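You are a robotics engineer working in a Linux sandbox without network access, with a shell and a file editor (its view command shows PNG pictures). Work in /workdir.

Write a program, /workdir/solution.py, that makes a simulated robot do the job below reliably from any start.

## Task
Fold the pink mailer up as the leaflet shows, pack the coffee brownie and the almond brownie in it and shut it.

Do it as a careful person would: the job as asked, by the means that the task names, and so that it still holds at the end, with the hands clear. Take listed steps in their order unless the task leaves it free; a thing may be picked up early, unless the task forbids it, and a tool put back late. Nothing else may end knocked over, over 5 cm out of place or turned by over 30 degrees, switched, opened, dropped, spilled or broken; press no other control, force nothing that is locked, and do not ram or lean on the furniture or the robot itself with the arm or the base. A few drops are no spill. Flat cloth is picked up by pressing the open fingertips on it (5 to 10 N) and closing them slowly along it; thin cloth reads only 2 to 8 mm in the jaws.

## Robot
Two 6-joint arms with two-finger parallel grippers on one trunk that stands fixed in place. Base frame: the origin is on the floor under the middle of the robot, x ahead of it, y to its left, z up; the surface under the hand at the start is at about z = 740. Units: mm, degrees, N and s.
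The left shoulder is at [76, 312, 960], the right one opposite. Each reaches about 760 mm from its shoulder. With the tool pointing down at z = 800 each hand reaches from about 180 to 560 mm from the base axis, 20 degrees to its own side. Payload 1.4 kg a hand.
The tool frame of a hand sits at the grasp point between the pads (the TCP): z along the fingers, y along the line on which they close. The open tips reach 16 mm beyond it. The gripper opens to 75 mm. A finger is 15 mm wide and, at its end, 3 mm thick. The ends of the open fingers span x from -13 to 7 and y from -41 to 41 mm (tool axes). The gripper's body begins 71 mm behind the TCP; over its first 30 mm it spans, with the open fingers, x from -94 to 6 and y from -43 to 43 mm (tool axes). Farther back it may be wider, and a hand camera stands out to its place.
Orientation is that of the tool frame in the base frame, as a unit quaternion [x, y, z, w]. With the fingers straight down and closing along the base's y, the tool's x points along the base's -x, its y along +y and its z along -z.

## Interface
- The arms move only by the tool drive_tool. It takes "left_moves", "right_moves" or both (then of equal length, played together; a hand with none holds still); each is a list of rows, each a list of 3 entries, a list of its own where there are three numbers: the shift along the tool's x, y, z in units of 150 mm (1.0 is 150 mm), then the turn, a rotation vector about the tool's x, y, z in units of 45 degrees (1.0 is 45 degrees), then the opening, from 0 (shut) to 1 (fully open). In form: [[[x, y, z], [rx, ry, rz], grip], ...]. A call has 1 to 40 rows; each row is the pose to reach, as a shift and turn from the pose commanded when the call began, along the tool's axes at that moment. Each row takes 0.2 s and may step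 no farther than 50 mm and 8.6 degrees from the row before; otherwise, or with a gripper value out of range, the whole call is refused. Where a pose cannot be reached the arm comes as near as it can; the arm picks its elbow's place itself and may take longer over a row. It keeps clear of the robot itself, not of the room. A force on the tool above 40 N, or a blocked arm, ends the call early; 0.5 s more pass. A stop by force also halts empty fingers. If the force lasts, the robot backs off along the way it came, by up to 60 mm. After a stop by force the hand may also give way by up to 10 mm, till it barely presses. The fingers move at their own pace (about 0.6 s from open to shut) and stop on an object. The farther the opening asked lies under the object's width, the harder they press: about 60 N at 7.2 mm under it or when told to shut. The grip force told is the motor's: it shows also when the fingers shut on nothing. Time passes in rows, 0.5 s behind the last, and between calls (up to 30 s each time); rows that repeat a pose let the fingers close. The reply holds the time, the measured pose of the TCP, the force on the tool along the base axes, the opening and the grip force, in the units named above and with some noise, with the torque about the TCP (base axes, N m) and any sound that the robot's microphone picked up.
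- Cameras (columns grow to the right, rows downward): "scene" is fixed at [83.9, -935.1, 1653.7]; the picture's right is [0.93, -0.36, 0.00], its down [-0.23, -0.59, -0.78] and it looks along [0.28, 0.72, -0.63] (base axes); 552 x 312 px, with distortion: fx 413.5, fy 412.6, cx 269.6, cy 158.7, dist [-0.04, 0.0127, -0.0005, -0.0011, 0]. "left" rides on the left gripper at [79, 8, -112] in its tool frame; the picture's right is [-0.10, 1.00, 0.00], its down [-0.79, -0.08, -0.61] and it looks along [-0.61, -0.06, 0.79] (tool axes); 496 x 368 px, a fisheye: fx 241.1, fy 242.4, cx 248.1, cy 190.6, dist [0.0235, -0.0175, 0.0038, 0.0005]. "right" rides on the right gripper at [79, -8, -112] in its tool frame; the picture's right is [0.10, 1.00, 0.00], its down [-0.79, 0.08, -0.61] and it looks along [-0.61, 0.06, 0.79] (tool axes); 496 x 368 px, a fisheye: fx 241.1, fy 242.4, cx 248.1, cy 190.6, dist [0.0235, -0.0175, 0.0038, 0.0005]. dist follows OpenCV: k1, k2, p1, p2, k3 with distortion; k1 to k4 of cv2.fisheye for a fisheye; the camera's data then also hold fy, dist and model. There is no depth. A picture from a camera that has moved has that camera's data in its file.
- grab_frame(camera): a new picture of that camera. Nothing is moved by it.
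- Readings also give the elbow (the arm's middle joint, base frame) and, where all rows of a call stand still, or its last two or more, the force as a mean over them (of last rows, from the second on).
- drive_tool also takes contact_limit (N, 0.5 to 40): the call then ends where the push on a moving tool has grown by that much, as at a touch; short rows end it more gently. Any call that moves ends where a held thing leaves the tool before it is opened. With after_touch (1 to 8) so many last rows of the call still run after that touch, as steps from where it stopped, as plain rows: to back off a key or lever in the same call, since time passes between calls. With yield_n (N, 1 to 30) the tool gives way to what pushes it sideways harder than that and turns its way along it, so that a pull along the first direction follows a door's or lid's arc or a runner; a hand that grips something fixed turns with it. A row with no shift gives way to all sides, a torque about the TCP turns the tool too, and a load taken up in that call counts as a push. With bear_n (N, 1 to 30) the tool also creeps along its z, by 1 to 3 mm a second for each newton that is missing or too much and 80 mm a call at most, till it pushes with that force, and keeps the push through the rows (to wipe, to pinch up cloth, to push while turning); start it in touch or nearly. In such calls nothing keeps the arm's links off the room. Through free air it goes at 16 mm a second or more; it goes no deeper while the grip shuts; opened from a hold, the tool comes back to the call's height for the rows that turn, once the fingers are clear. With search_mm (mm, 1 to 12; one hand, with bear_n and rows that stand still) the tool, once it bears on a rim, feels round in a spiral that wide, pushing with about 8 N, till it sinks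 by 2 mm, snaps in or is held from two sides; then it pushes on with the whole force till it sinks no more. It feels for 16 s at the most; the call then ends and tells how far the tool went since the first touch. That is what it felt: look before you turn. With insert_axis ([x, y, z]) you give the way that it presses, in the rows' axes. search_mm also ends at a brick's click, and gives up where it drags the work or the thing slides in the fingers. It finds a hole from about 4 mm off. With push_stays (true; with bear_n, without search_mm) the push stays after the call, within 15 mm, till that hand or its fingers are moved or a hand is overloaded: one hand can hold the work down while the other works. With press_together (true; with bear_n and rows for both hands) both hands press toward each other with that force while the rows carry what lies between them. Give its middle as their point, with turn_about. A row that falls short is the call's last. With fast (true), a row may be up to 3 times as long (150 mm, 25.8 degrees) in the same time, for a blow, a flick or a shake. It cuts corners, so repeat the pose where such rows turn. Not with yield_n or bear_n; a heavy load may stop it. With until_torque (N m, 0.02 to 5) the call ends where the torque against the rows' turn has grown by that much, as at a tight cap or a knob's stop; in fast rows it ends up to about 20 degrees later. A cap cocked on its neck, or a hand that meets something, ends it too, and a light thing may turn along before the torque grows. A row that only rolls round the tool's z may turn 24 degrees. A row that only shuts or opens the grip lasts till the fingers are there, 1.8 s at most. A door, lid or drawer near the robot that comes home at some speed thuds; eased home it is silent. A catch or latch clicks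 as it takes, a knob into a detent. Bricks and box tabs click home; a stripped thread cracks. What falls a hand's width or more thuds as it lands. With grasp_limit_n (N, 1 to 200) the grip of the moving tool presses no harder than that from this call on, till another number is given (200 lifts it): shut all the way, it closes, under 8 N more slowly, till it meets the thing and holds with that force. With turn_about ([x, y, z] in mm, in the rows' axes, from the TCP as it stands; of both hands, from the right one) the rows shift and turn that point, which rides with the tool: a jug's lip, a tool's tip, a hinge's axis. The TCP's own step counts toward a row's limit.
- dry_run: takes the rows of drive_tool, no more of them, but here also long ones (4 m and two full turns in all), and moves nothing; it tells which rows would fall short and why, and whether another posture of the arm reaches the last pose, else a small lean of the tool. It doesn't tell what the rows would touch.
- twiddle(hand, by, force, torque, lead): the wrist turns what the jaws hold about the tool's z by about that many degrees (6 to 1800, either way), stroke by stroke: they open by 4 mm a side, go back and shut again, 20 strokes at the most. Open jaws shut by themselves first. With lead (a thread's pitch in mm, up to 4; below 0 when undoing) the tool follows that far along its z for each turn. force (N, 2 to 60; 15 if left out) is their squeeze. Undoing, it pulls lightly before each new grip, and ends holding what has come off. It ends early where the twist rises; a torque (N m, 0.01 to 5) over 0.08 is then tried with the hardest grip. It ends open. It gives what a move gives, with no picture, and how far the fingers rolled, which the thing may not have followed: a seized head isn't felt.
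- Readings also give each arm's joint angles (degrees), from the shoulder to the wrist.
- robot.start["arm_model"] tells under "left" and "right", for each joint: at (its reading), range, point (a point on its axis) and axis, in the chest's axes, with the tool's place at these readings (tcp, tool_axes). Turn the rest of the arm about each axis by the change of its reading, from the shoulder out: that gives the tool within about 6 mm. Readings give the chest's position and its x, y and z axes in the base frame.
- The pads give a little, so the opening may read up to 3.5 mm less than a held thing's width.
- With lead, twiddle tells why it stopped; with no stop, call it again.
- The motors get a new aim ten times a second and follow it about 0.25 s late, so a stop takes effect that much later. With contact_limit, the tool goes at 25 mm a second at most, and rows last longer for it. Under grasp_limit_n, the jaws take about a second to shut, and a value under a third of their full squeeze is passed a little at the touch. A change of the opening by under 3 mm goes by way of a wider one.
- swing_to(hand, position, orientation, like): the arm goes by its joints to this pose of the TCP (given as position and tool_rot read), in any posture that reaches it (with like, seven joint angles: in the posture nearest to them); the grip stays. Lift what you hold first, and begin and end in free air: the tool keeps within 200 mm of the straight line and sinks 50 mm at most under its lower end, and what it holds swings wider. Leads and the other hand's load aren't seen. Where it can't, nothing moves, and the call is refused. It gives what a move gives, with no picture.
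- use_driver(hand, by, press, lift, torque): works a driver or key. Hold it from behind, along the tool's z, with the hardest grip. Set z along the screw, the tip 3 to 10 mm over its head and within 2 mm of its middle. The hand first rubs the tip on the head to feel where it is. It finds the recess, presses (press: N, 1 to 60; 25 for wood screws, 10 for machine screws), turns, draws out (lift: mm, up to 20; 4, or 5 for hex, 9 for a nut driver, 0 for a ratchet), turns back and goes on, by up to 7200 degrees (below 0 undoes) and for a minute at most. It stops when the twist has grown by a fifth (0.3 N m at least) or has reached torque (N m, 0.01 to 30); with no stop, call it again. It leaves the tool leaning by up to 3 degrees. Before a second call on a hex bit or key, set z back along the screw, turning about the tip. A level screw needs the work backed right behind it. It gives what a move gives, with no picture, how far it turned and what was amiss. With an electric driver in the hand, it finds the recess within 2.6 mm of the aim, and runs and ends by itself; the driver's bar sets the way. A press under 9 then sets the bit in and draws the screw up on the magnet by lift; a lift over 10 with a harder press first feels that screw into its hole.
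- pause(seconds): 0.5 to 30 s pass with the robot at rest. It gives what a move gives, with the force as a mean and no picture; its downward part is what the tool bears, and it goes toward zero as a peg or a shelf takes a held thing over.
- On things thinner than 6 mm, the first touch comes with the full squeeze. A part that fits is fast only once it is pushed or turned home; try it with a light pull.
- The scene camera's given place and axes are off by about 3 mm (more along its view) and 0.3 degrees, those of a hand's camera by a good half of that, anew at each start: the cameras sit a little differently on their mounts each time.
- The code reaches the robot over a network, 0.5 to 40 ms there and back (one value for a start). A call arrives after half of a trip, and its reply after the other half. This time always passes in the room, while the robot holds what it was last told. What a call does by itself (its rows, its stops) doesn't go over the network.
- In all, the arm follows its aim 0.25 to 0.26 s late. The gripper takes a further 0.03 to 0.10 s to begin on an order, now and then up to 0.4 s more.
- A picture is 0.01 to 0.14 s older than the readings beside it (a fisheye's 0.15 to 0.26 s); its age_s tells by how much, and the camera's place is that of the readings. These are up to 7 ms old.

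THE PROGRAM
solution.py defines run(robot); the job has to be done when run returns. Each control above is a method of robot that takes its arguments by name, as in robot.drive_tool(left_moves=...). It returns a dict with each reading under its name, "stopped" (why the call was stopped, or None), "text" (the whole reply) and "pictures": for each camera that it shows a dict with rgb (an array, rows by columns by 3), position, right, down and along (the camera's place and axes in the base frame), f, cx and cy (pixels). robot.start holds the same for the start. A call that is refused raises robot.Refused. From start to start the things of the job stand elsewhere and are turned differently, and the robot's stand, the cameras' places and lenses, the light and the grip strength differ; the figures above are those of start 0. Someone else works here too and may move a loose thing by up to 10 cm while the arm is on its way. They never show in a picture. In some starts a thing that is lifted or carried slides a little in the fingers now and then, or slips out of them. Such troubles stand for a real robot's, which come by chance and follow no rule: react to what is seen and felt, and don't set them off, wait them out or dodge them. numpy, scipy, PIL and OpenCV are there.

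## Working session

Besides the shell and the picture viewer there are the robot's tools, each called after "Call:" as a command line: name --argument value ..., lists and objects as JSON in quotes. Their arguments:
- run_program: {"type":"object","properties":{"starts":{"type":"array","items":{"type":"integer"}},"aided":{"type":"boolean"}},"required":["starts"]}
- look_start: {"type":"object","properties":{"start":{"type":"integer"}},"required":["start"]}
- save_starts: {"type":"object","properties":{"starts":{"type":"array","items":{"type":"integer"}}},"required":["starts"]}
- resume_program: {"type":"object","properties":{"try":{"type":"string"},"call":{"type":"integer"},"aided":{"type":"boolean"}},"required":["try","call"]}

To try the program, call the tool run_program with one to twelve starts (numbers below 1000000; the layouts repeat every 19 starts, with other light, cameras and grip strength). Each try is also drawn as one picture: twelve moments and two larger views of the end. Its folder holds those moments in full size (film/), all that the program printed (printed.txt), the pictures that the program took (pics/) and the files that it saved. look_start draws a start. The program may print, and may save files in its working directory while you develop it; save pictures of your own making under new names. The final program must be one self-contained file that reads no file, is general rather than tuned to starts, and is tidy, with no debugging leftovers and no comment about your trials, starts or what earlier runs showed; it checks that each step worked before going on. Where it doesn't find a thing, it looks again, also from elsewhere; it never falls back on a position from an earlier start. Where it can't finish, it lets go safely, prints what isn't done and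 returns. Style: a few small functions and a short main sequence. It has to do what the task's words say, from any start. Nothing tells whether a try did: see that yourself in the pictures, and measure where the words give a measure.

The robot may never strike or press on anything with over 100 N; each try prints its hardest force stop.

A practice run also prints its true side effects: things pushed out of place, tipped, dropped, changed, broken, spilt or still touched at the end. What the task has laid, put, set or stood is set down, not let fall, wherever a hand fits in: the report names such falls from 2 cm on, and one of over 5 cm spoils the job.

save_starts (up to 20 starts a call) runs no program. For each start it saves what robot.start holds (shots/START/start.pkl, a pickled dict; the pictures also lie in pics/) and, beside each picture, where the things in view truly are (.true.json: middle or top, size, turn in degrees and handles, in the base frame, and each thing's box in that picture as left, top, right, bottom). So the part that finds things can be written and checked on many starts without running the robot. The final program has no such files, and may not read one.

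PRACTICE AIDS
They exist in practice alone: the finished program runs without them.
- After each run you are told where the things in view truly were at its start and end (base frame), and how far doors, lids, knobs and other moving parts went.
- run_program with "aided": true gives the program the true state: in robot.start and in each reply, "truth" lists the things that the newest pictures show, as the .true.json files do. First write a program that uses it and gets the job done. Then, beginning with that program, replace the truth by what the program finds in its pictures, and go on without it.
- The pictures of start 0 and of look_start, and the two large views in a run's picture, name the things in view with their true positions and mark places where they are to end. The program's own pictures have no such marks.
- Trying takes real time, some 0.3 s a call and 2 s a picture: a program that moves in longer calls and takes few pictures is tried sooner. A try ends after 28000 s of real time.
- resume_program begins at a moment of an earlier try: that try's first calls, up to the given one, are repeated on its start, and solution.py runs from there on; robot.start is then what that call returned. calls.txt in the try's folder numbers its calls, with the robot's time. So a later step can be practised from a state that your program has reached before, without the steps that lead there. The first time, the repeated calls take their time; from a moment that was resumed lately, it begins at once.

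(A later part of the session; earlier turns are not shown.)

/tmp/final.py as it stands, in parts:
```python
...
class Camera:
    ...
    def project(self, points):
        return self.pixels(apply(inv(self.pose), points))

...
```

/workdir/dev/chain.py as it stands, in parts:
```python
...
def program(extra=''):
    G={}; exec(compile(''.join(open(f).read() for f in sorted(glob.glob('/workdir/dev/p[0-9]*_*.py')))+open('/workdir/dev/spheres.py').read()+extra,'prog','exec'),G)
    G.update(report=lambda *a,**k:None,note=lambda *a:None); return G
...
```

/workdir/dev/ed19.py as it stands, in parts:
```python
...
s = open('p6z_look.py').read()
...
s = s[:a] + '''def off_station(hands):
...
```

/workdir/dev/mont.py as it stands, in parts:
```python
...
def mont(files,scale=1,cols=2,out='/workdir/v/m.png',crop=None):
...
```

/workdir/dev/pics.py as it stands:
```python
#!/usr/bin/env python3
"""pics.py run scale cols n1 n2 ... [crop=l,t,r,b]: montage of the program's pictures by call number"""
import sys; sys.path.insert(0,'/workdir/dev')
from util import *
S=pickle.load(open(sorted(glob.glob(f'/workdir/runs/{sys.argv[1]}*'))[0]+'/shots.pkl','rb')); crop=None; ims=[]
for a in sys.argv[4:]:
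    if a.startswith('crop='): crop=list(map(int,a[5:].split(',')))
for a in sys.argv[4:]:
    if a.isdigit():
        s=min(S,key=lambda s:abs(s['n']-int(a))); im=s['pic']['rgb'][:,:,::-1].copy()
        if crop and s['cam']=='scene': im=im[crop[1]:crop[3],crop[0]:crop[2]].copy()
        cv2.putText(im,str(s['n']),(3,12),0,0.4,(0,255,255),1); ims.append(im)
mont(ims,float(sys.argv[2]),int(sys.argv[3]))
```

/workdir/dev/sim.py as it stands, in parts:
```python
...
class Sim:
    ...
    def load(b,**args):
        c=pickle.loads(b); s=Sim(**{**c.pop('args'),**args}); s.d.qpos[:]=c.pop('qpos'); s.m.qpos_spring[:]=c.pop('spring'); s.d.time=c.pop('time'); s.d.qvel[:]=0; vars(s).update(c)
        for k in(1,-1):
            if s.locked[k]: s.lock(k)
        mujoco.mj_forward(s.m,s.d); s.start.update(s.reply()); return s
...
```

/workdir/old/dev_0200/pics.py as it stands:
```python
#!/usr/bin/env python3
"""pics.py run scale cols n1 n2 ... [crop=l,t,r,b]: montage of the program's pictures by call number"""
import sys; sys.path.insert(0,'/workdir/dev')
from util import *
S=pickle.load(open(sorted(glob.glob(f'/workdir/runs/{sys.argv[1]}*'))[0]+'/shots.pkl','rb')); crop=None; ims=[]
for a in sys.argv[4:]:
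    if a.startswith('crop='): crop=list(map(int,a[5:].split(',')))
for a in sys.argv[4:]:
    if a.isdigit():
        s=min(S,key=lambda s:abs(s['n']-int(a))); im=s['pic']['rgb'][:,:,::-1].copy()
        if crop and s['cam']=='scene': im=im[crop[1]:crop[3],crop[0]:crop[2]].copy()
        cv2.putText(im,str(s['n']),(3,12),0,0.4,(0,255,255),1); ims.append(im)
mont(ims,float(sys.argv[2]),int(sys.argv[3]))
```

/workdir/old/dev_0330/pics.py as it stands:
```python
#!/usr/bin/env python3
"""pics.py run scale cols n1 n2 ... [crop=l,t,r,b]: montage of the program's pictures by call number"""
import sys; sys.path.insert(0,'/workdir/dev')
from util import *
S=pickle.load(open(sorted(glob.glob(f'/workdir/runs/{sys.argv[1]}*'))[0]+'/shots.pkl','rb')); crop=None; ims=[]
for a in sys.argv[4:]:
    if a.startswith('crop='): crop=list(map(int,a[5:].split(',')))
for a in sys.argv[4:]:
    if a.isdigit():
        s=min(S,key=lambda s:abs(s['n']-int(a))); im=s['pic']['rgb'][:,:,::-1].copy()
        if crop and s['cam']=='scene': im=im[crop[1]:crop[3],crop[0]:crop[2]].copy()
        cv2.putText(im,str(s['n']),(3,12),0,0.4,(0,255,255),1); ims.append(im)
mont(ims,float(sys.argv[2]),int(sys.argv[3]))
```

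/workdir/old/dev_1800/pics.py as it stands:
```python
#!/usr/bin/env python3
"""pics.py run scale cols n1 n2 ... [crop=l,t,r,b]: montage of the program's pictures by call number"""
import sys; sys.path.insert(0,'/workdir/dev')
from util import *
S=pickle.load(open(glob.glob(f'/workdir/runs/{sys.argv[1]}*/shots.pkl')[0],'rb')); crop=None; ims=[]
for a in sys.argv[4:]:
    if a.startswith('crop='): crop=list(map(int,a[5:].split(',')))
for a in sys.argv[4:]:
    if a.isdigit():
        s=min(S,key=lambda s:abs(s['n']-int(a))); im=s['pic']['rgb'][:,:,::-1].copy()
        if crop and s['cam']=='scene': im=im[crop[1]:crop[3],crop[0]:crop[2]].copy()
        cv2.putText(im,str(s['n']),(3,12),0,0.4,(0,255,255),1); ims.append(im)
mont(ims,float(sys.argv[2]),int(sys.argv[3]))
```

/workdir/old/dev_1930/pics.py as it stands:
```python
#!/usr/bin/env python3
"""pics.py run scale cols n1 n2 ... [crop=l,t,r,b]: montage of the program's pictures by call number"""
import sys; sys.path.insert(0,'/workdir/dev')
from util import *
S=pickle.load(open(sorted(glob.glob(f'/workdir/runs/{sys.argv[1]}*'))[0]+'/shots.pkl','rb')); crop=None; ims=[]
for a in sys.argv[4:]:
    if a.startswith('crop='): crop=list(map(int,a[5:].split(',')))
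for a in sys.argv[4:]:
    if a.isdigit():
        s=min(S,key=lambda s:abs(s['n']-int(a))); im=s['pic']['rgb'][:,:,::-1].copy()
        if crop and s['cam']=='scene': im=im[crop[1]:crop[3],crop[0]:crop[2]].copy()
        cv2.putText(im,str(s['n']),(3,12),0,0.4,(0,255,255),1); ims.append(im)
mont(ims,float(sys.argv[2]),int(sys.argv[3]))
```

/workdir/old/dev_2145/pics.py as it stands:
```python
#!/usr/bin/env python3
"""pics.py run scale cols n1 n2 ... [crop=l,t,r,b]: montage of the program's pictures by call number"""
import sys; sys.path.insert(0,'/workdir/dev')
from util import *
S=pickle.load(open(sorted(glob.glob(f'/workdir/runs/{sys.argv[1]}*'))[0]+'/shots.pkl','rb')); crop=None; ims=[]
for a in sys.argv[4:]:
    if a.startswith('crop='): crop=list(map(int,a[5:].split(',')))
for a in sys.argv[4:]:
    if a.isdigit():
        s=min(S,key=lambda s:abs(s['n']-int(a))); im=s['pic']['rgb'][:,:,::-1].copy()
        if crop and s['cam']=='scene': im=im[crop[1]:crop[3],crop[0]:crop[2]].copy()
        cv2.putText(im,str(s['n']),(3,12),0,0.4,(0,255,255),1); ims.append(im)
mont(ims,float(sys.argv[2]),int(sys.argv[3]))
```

View /workdir/runs/056_start53/film.png

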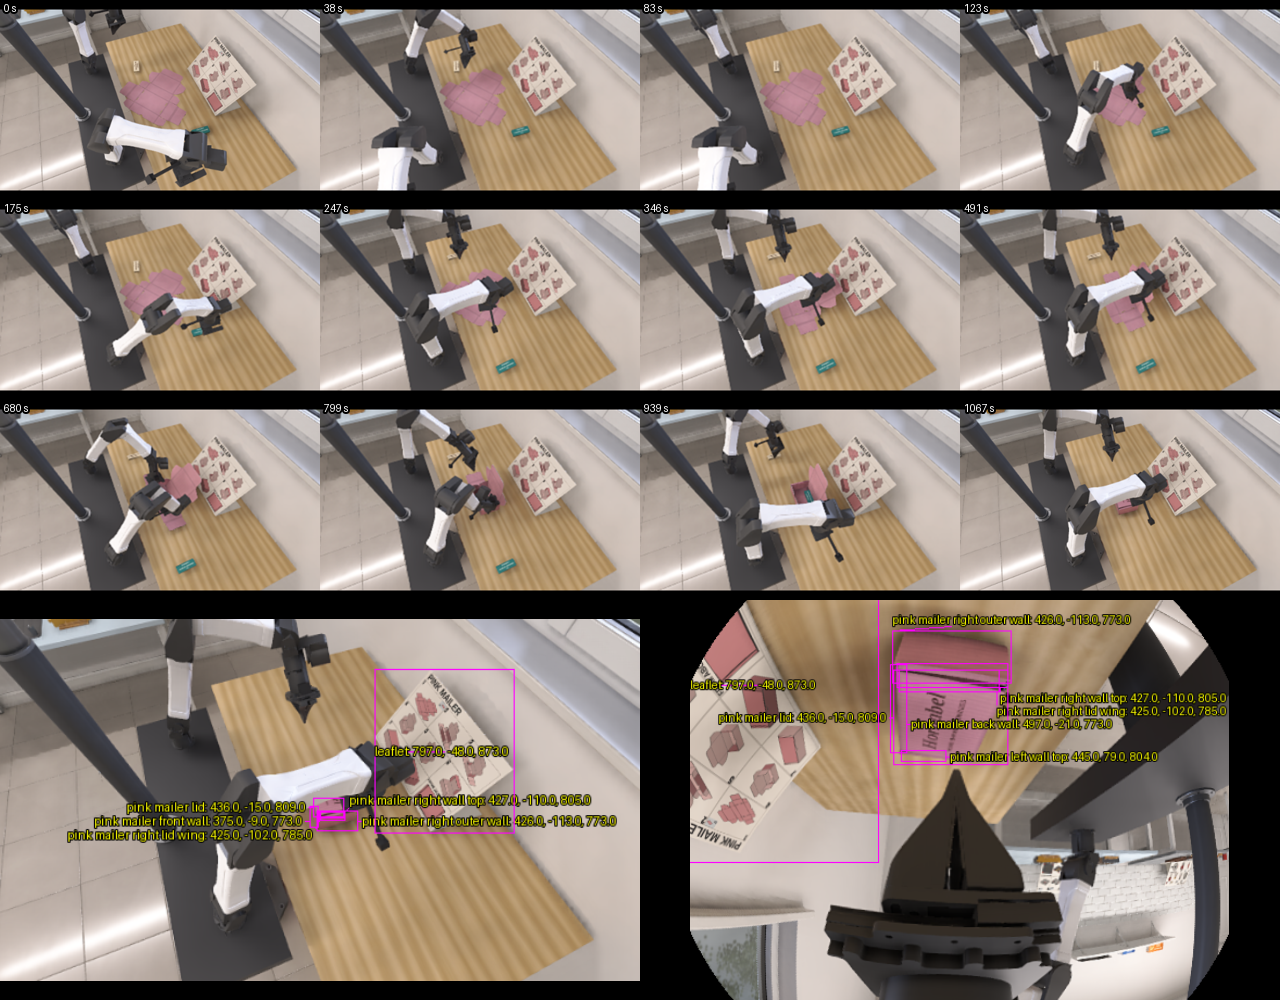

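```bash
cd /workdir; python3 - <<'EOF'
import pickle
for r in ('056_start50','056_start53'):
    S=pickle.load(open(f'runs/{r}/shots.pkl','rb')); print(r,[(s['n'],s['cam'][0]) for s in S if s['n']>420])
EOF
python3 dev/pics.py 056_start50 1 3 553 556 589 591 614 616; cp v/m.png v/m50.png; python3 dev/pics.py 056_start53 1 3 434 437 439 472 474 430; cp v/m.png v/m53.png; grep -E "STOPPED|fit |checkpoint|; [lr] [0-9]" runs/056_start50/log.txt | awk '/checkpoint pack_both/{exit} {print}' | cut -c1-330
```

```text
056_start50 [(450, 'l'), (452, 'r'), (460, 'l'), (482, 'l'), (484, 'r'), (489, 'r'), (493, 'r'), (506, 'l'), (508, 'r'), (512, 'r'), (517, 'l'), (521, 'l'), (532, 'l'), (534, 'r'), (538, 'r'), (541, 'l'), (543, 'r'), (554, 'l'), (556, 'r'), (589, 'l'), (591, 'r'), (594, 'l'), (596, 'r'), (604, 'l'), (606, 'r'), (609, 'l'), (611, 'r'), (614, 'l'), (616, 'r'), (642, 'l'), (644, 'r'), (647, 'l'), (649, 'r'), (660, 'l'), (662, 'r'), (665, 'l'), (667, 'r'), (670, 'l'), (672, 'r')]
056_start53 [(428, 'l'), (430, 'r'), (434, 'r'), (437, 'l'), (439, 'r'), (472, 'l'), (474, 'r')]
== checkpoint calibrate call 0 t=0.0
#5 fit 0.96 at (333,-122,-10) 
   . 363/392; l 4; 413/437; l 7; 458/495; l 9; 117/139; 264/289; l 20; 234/251; l 26; 456/483; l 30; 277/298; l 37; 368/390; l 47; 52/114; 395/421; r 2; 456/485; r 4; 336/358; r 7; 413/434; r 8; 287/308; r 12; 393/441; r 12; 340/367; r 17; 398/423; r 25
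#78 fit 0.96 at (333,-122,-10) 
== checkpoint clear_table call 78 t=151.9
#112 fit 0.92 at (331,-124,-10) 
#112 fit 0.92 at (331,-124,-10) 
#112 fit 0.92 at (331,-124,-10) 
#112 fit 0.92 at (331,-124,-10) 
#112 fit 0.92 at (331,-125,-10) 
#112 fit 0.92 at (331,-125,-10) 
#112 fit 0.92 at (331,-125,-10) 
#112 fit 0.92 at (331,-125,-10) 
#112 fit 0.92 at (331,-125,-10) 
#112 fit 0.92 at (331,-125,-10) 
#112 fit 0.92 at (331,-123,-10) 
#112 fit 0.92 at (331,-123,-10) 
#112 fit 0.92 at (331,-123,-10) 
#117 fit 0.97 at (332,-124,-10) Rw=5 Rr=2 Lw=2 Lr=7
== checkpoint begin_back call 117 t=238.6
#133 fit 0.93 at (295,5,-53) Rw=2 Rr=-4 Lw=-4 Lr=-1
#133 fit 0.93 at (295,5,-53) Rw=2 Rr=-4 Lw=-4 Lr=-1
#133 fit 0.93 at (295,5,-53) Rw=2 Rr=-4 Lw=-4 Lr=-1
#133 fit 0.79 at (313,35,9) Rw=-8 Rr=2 Lw=2 Lr=17
#133 fit 0.93 at (293,6,-53) Rw=1 Rr=-3 Lw=-4
#133 fit 0.93 at (293,6,-53) Rw=1 Rr=-3 Lw=-4
#133 fit 0.93 at (293,6,-53) Rw=1 Rr=-3 Lw=-4
#133 fit 0.93 at (293,6,-53) Rw=2 Rr=-2 Lw=-4 Lr=-2
#133 fit 0.93 at (293,6,-53) Rw=2 Rr=-2 Lw=-4 Lr=-2
#133 fit 0.79 at (310,36,8) Rw=-8 Rr=6 Lw=2 Lr=16
#133 fit 0.93 at (293,7,-53) Rw=2 Rr=-4 Lw=-5 Lr=-1
#133 fit 0.93 at (293,6,-53) Rw=2 Rr=-2 Lw=-4
#133 fit 0.93 at (293,6,-53) Rw=2 Rr=-2 Lw=-4
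#138 fit 0.98 at (294,5,-53) F=3 Tk=1 Rw=3 Rr=-3 Lw=-3 Lo=3 Lr=-4
#153 fit 0.74 at (298,5,-52) B=21 Rw=4 Rr=-8 Lw=-3 Lo=3 Lr=-8
#153 fit 0.74 at (298,5,-52) B=21 Rw=4 Rr=-8 Lw=-3 Lo=3 Lr=-8
#153 fit 0.74 at (298,5,-52) B=21 Rw=4 Rr=-8 Lw=-3 Lo=3 Lr=-8
#153 fit 0.74 at (298,5,-52) B=21 Rw=4 Rr=-8 Lw=-3 Lo=3 Lr=-8
#153 fit 0.74 at (297,6,-52) F=-2 B=20 Tk=4 Rw=4 Rr=-7 Lw=-3 Lo=3 Lr=-8
#153 fit 0.74 at (298,4,-52) B=20 Tk=5 Rw=4 Rr=-8 Lw=-2 Lo=3 Lr=-7
#153 fit 0.74 at (297,6,-52) F=-2 B=20 Tk=4 Rw=4 Rr=-7 Lw=-3 Lo=3 Lr=-8
#153 fit 0.74 at (298,3,-52) F=-2 B=20 Tk=5 Rw=6 Rr=-8 Lw=-3 Lo=2 Lr=-6
#153 fit 0.74 at (298,3,-52) F=-2 B=20 Tk=5 Rw=6 Rr=-8 Lw=-3 Lo=2 Lr=-6
#153 fit 0.74 at (298,3,-52) F=-2 B=20 Tk=5 Rw=6 Rr=-8 Lw=-3 Lo=2 Lr=-6
#153 fit 0.74 at (298,4,-52) F=1 B=21 Tk=2 Rw=4 Rr=-8 Lw=-3 Lo=3 Lr=-7
#153 fit 0.74 at (299,3,-52) F=1 B=20 Tk=4 Rw=4 Rr=-8 Lw=-1 Lo=3 Lr=-8
#153 fit 0.74 at (299,3,-52) F=1 B=20 Tk=4 Rw=4 Rr=-8 Lw=-1 Lo=3 Lr=-8
#158 fit 0.96 at (297,4,-52) F=2 B=21 Lid=1 Tk=2 Rw=6 Ro=2 Rr=-7 Ri=-3 Lw=-3 Lo=2 Lr=-6
#172 fit 0.96 at (284,0,-86) F=2 B=21 Lid=-5 Tk=12 Rw=4 Ro=4 Rr=-7 Ri=-3 Lw=3 Lo=3 Lr=-6
#183 fit 0.97 at (283,4,-87) F=4 B=45 Lid=-8 Tk=-4 Rw=4 Ro=4 Rr=-7 Ri=-3 Lo=3 Lr=-4
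== checkpoint raise_back call 183 t=378.1
#196 fit 0.98 at (374,-2,-90) F=6 B=39 Lid=-7 Tk=4 Rw=4 Ro=4 Rr=-7 Ri=-3 Lo=3 Lr=-6
#209 fit 0.97 at (374,-1,-90) F=2 B=74 Lid=-7 Tk=9 Rw=5 Ro=4 Rr=-6 Ri=-3 Lo=4 Lr=-6
== checkpoint raise_front call 209 t=433.8
#222 fit 0.98 at (448,-2,-90) F=3 B=68 Lid=-4 Tk=3 Rw=-2 Ro=4 Rr=-6 Ri=-3 Lo=4 Lr=-7
#232 fit 0.98 at (441,0,-90) F=4 B=68 Lid=-4 Tk=3 Rw=-1 Ro=5 Rr=-6 Ri=-3 Lo=4 Lr=-7
#248 fit 0.98 at (441,0,-90) F=2 B=68 Lid=-4 Tk=2 Rw=-1 Ro=4 Rr=-6 Ri=-4 Lo=4 Lr=-7 Li=11
#263 fit 0.98 at (444,6,-90) F=4 B=68 Lid=-4 Tk=1 Rw=-1 Ro=6 Rr=-7 Ri=-4 Lo=4 Lr=-7 Li=11
#276 fit 0.96 at (444,6,-90) F=4 B=68 Lid=-4 Rw=-3 Ro=-6 Rr=-7 Ri=-6 Lo=4 Lr=-6 Li=11
  #281 STOPPED stopped in row 18 (right hand): the held thing left the tool; the commanded pose is now the measured one @ lift:11<loosen_side:2<bend:6
#290 fit 0.98 at (444,5,-90) F=4 B=68 Lid=-5 Rw=2 Ro=-6 Rr=-7 Ri=-4 Lo=4 Lr=-6 Li=11
  #298 STOPPED stopped in row 18 (right hand): the held thing left the tool; the commanded pose is now the measured one @ lift:11<loosen_side:2<bend:6
#307 fit 0.98 at (443,1,-90) F=4 B=68 Lid=-6 Rw=1 Ro=-3 Rr=-7 Ri=32 Lo=4 Lr=-6 Li=11
#323 fit 0.98 at (446,2,-91) F=18 B=68 Lid=-7 Rw=-5 Ro=-2 Rr=-7 Ri=29 Lo=4 Lr=-6 Li=11
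#339 fit 0.98 at (445,2,-90) F=74 B=68 Lid=-8 Rw=-2 Ro=-2 Rr=-8 Ri=29 Lo=4 Lr=-6 Li=11
== checkpoint turn_ears call 339 t=738.2
#361 fit 0.98 at (446,0,-90) F=65 B=65 Lid=-8 Rw=-2 Ro=-2 Rr=-4 Ri=31 Lfe=86 Lbe=85 Lo=4 Lr=-6 Li=12
#382 fit 0.99 at (448,1,-91) F=67 B=57 Lid=-6 Rfe=85 Rbe=85 Rw=2 Ro=-6 Rr=-4 Ri=31 Lfe=86 Lbe=80 Lo=4 Lr=-6 Li=15
== checkpoint raise_sides call 382 t=838.5
  #405 STOPPED stopped in row 13 (right hand): the held thing left the tool; the commanded pose is now the measured one @ roll_side:24<close_side:12<raise_side:6
  #409 STOPPED stopped in row 10 (right hand): the arm was blocked; the commanded pose is now the measured one @ press_rim:3<lock_side:10<close_side:16
  #410 STOPPED stopped in row 18 (right hand): the held thing left the tool; the commanded pose is now the measured one @ lock_side:11<close_side:16<raise_side:6
  #413 STOPPED stopped in row 11 (right hand): the arm was blocked (hand on something outside); the commanded pose is now the @ press_rim:3<lock_side:17<close_side:16
  #416 STOPPED stopped in row 5 (right hand): the held thing left the tool; the commanded pose is now the measured one @ press_rim:3<lock_side:14<close_side:16
  #418 STOPPED stopped in row 11 (right hand): the arm was blocked (hand on something outside); the commanded pose is now the @ press_rim:3<lock_side:17<close_side:16
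  #420 STOPPED stopped in row 12 (right hand): the arm was blocked; the commanded pose is now the measured one @ press_rim:3<lock_side:17<close_side:16
  #422 STOPPED stopped in row 11 (right hand): the arm was blocked; the commanded pose is now the measured one @ press_rim:3<lock_side:17<close_side:16
  #423 STOPPED stopped in row 5 (right hand): the held thing left the tool; the commanded pose is now the measured one @ press_rim:3<lock_side:14<close_side:16
  #428 STOPPED stopped in row 6 (right hand): the held thing left the tool; the commanded pose is now the measured one @ press_rim:3<lock_side:14<close_side:16
  #430 STOPPED stopped in row 11 (right hand): the arm was blocked (hand on something outside); the commanded pose is now the @ press_rim:3<lock_side:17<close_side:16
  #433 STOPPED stopped in row 5 (right hand): the held thing left the tool; the commanded pose is now the measured one @ press_rim:3<lock_side:14<close_side:16
  #435 STOPPED stopped in row 11 (right hand): the arm was blocked (hand on something outside); the commanded pose is now the @ press_rim:3<lock_side:17<close_side:16
  #438 STOPPED stopped in row 5 (right hand): the held thing left the tool; the commanded pose is now the measured one @ press_rim:3<lock_side:14<close_side:16
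  #440 STOPPED stopped in row 11 (right hand): the arm was blocked (hand on something outside); the commanded pose is now the @ press_rim:3<lock_side:17<close_side:16
#452 fit 0.97 at (433,-9,-90) F=88 B=82 Lid=0 Rfe=90 Rbe=90 Rw=1 Ro=90 Rr=90 Ri=90 Lfe=86 Lbe=80 Lo=4 Lr=-7 Li=12
#460 fit 0.98 at (439,-13,-95) F=88 B=73 Lid=5 Rfe=90 Rbe=90 Rw=7 Ro=90 Rr=90 Ri=90 Lfe=86 Lbe=80 Lo=4 Lr=-7 Li=12
  #471 STOPPED stopped in row 13 (left hand): the held thing left the tool; the commanded pose is now the measured one @ roll_side:24<close_side:12<raise_side:6
  #473 STOPPED stopped in row 3 (left hand): the held thing left the tool; the commanded pose is now the measured one @ lock_side:3<close_side:16<raise_side:6
  #477 STOPPED stopped in row 11 (left hand): the arm was blocked; the commanded pose is now the measured one @ press_rim:3<lock_side:17<close_side:16
#484 fit 0.96 at (442,-2,-97) F=88 B=82 Lid=0 Rfe=90 Rbe=90 Ro=90 Rr=90 Ri=90 Lfe=90 Lbe=90 Lo=90 Lr=90 Li=90
```

View /workdir/v/m50.png

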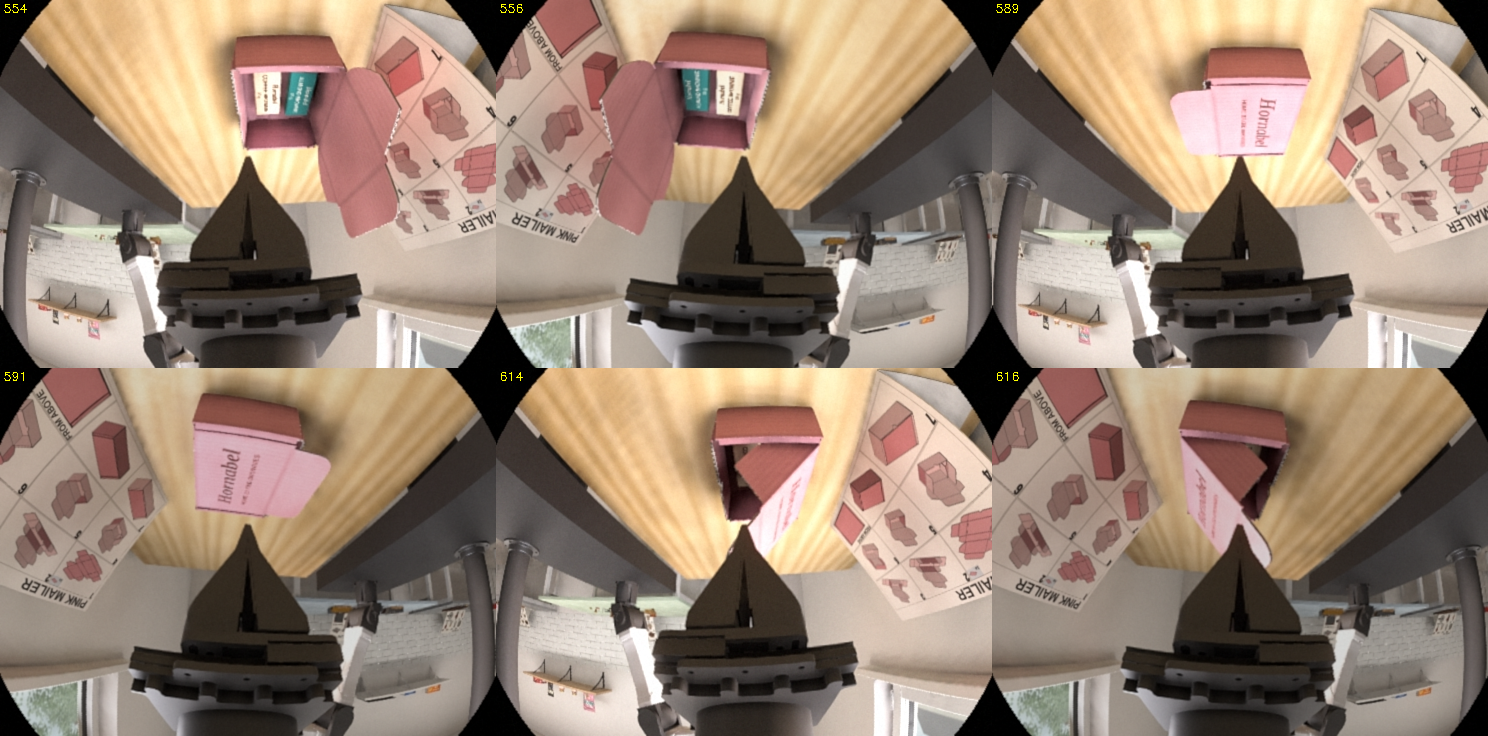

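View /workdir/v/m53.png

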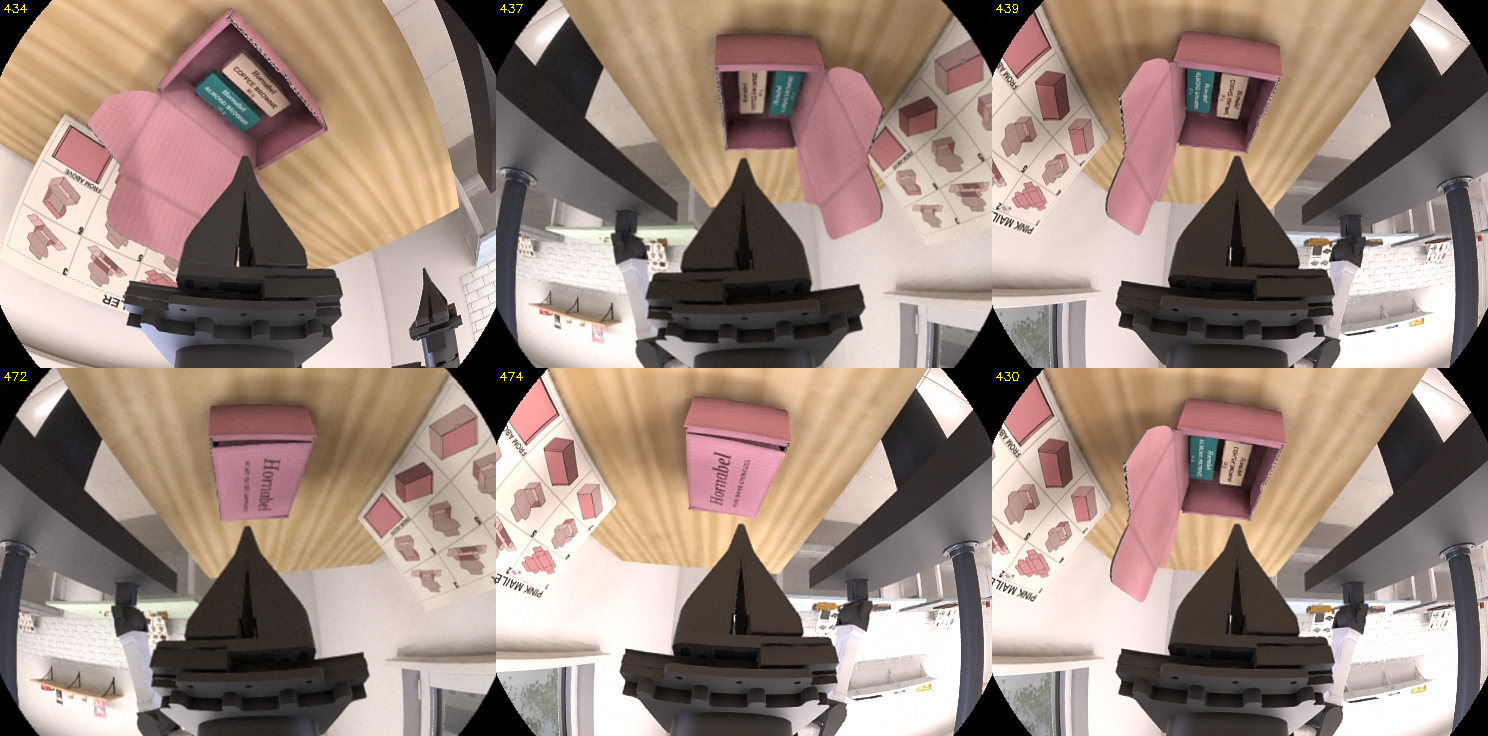

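```bash
cd /workdir/dev; cat t26.py; sed -n 1,200p loc.py | head -120; cat util.py | head -40
```

```text
from t24 import *
import t23
WATCH='''
def report(hands,tag,cam=None):
    A=sim.angles(); tip=apply(folded('tuck',A),[0,301,0])
    if tag.startswith(('tuck folded','unpropped')): sim.note=getattr(sim,'note','')+f"{tag[:4]}:s{A['back']+A['lid']:.0f},b{A['tuck']:.0f} "
'''
def full(a):
    seed,err,code=a; sim,G,hands=world(seed,(460,0,-92),t23.OPEN,1.0,t23.PRE+code); exec(WATCH,G)
    try: G['begin_lid'](hands,err); G['close_lid'](hands,hands.right)
    except G['NotDone'] as e: sim.note='NOTDONE '+str(e)
    return f'{seed} {err} '+sim.note+brief(summary(sim))
def fulls(cases,code=''):
    with mp.Pool(2) as p:
        for l in p.imap(full,[(s,e,code) for s,e in cases]): print(l[:230],flush=True)
if __name__=='__main__': fulls([(0,[0,0,0]),(1,[0,0,5]),(2,[0,0,-5]),(3,[0,5,2]),(4,[0,-5,4]),(5,[0,0,8]),(6,[4,5,-3]),(7,[-4,-5,-3])])
"""helpers to run solution pieces on my own model"""
import sys,glob,time; sys.path.insert(0,'/workdir/dev')
from sim import *
def program():
    G={}; exec(compile(''.join(open(f).read() for f in sorted(glob.glob('/workdir/dev/p[0-9]*_*.py')))+open('/workdir/dev/spheres.py').read()+open('/workdir/dev/harness.py').read(),'prog','exec'),G); G['STEP']=False; return G
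def setup(sim,G=None,quiet=False,park=True):
    G=G or program(); G['log']=(lambda *a:None) if quiet else print; hands=G['begin'](sim); hands.box=pose(np.r_[sim.box()[:2,3],741.5],turn(Z*heading(sim.box()[:3,0])))
    def report(hands,tag,cam=None):
        sim.snap(tag)
        if quiet: return
        hands.robot.note(dict(truth=sim.truth())); B=inv(hands.box)
        print(f'{tag}:',short(sim.angles()),*[f'| {a.name[0]} off{(B[:3,:3]@(apply(a.place,a.point)-apply(a.aim,a.point))).round().astype(int)} g{a.gap:.0f}' for a in hands.both if a.place[2,3]<860 and a.push[2]>-17],'||',' '.join(w for w in sim.said().split() if not(w[1]=='_' and '>floor' in w)))
    G['report']=report; G['checkpoint']=lambda *a: None
    if park: hands.place(*[G['Path'](a).jaws(0).swing(G['spot']([330,380,170])) for a in hands.both],within=9)
    return G,hands
import multiprocessing as mp
def short(A,least=3):
    return ' '.join(f'{tag(n).replace("_ear","E").replace("front","F").replace("back","B")}={A[n]:.0f}' for n in HINGES if abs(A[n])>least)
def limits(G,hands,sim):
    """watches commanded rows for joint limits, the trunk and the other arm"""
    worst=sim.worst=dict(limit=99,told=999,trunk=999); row=G['Arm'].row
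    def watched(a,q,*r):
        T=row(a,q,*r); a.told=a.inverse(T); a.k=getattr(a,'k',0)+1
        worst['limit']=min(worst['limit'],(q-LOW).min(),(HIGH-q).min(),q[2]-21)
        if a.k%3==0:
            A=a.balls(a.told,a.grip*75)[7:]; worst['trunk']=min(worst['trunk'],(np.linalg.norm(np.maximum(0,abs(A[:,:3]-[10,0,820])-[150,445,35]),axis=1)-A[:,3]).min())
        a.trail=getattr(a,'trail',[])+[(a.told,a.grip)]
        return T
    G['Arm'].row=watched; play=G['Hands'].play
    def played(h,*p,**o):
        for a in h.both: a.trail=[(getattr(a,'told',a.q),a.grip)]
        r=play(h,*p,**o); n=max(len(a.trail) for a in h.both)
        for i in list(range(1,n,2))+[n-1]: worst['told']=min(worst['told'],G['clearance'](*[a.balls(a.trail[min(i,len(a.trail)-1)][0],a.trail[min(i,len(a.trail)-1)][1]*75) for a in h.both]))
        pass
        return r
    G['Hands'].play=played
MU=[0.7,0.45]
def world(seed,box,angles,noise=1.0,code='',quiet=True):
    r=np.random.default_rng(seed+1000); k=noise if seed else 0
    A={n:(lambda a:a+(r.normal(0,1.5)*k if 5<abs(a)<88 else 0))(angles.get(n,angles.get(n[0],0))) for n in HINGES}
    sim=Sim(np.array(box)+k*r.normal(0,[5,5,1.5]),A,seed,k,mu=MU[0]+0.15*k*r.uniform(-1,1),mucard=MU[1]+0.25*MU[1]*k*r.uniform(-1,1),stiff=1+0.1*k*r.uniform(-1,1))
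    G=program(); exec(code,G); G,hands=setup(sim,G,quiet); limits(G,hands,sim)
    def locate(h,guess=None):
        h.box=pose(np.r_[sim.box()[:2,3]+k*r.normal(0,1.2,2),741.5],turn(Z*(heading(sim.box()[:3,0])+k*r.normal(0,.4))))
        h.angles={n:a+k*r.normal(0,1.5) for n,a in sim.angles().items()}
    G['locate']=locate; locate(hands); sim.touch={}; sim.t0=sim.d.time; sim.b0=sim.box(); G['sim']=sim
    return sim,G,hands
def summary(sim,hide=()):
    T={}
    for(a,b),F in sim.touch.items():
        if a[1]=='_' and F>1: k=a.rstrip('+-0123')+'>'+b; T[k]=max(T.get(k,0),F)
    D=inv(sim.b0)@sim.box()
    return f"{short(sim.angles())} | moved {D[0,3]:.0f},{D[1,3]:.0f},{heading(D[:3,0]):.0f} {'LOCK'*sum(sim.locked.values())} {'STOP'*getattr(sim,'stops',0)} t{sim.d.time-sim.t0:.0f} "+' '.join(f'{k}{v:.0f}' for k,v in sim.worst.items() if v<dict(limit=1,told=25,trunk=35)[k])+' | '+' '.join(f'{k}:{F:.0f}' for k,F in T.items() if k not in hide)
def _one(a):
    seed,box,angles,noise,code,hide=a; sim,G,hands=world(seed,box,angles,noise,code)
    try: G['step'](hands)
    except G['NotDone'] as e: return f'{seed}: NOTDONE {e} '+summary(sim,hide)
    return f'{seed}: '+getattr(sim,'note','')+summary(sim,hide)
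def trials(code,box,angles,seeds=range(6),noise=1.0,hide=()):
    with mp.Pool(2) as p:
        for line in p.imap(_one,[(s,box,angles,noise,code,hide) for s in seeds]): print(line[:260])
def show(code,box,angles,seed=0,noise=1.0,**view):
    sim,G,hands=world(seed,box,angles,noise,code,quiet=False); G['STEP']=True
    try: G['step'](hands)
    except G['NotDone'] as e: print('NOTDONE',e)
    print(summary(sim)); sim.sheet(**view); return sim
def trace(sim,every=2,least=0.3,skip=()):
    """prints contacts as they change"""
    run=sim.run; st=dict(n=0,last=None)
    def traced(seconds,*a,**k):
        r=run(seconds,*a,**k); st['n']+=1; C={k:v for k,v in sim.contacts()[0].items() if v[0]>least and not any(k[0].startswith(x) for x in skip)}; keys=frozenset((a.rstrip('0123'),b) for a,b in C)
        if keys!=st['last'] or(keys and st['n']%every==0): print(f'  t{sim.d.time-sim.t0:.1f}',short(sim.angles()),'|',' '.join(f"{a}>{b}:{F:.1f}@{p[0]:.0f},{p[1]:.0f},{p[2]:.0f}" for(a,b),(F,p) in C.items()))
        st['last']=keys; return r
    sim.run=traced
import sys,json,pickle,glob,os
sys.path.insert(0,'/workdir/dev')
import numpy as np, cv2
np.set_printoptions(precision=1,suppress=True,linewidth=200)
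def load(*names):
    g={}
    exec('\n'.join(open(f'/workdir/dev/{n}.py').read() for n in names),g)
    return g
def picture(path):
    d=json.load(open(path[:-4]+'.json')); d['rgb']=cv2.imread(path)[:,:,::-1].copy(); return d
def truth(s):
    T={}
    for c in ['scene','right','left']:
        for t in json.load(open(f'/workdir/shots/{s}/pics/000_{c}.true.json'))['things']: T[t['name']]=t
    return T
def start(s): return pickle.load(open(f'/workdir/shots/{s}/start.pkl','rb'))
from mont import mont
```

```bash
cd /workdir/dev; cat > a_50.py <<'EOF'
from util import *
import chain
G=chain.program(); S={s['n']:s for s in pickle.load(open('/workdir/runs/056_start50/shots.pkl','rb'))}; F=pickle.load(open('/workdir/runs/056_start50/fits.pkl','rb'))
ims=[]
for n in (556,616,662):
    f=max([f for f in F if f['ns'][-1]==n],key=lambda f:f['out'][3])
    for k in f['ns']:
        c=G['Camera'](S[k]['pic']); c.pose=S[k]['pose']; im=cv2.cvtColor(np.uint8(127+127*c.card),cv2.COLOR_GRAY2BGR)
        im=np.uint8(0.7*im+0.3*S[k]['pic']['rgb'][:,:,::-1])
        for b in G['shape'](*f['out'][:2]): cv2.polylines(im,[np.int32(c.project(b)*16)],True,(0,255,0),1,cv2.LINE_AA,4)
        ims.append(im[:260,90:420].copy())
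mont(ims,1.5,3)
EOF
python3 a_50.py
```

```text
(no output)
```

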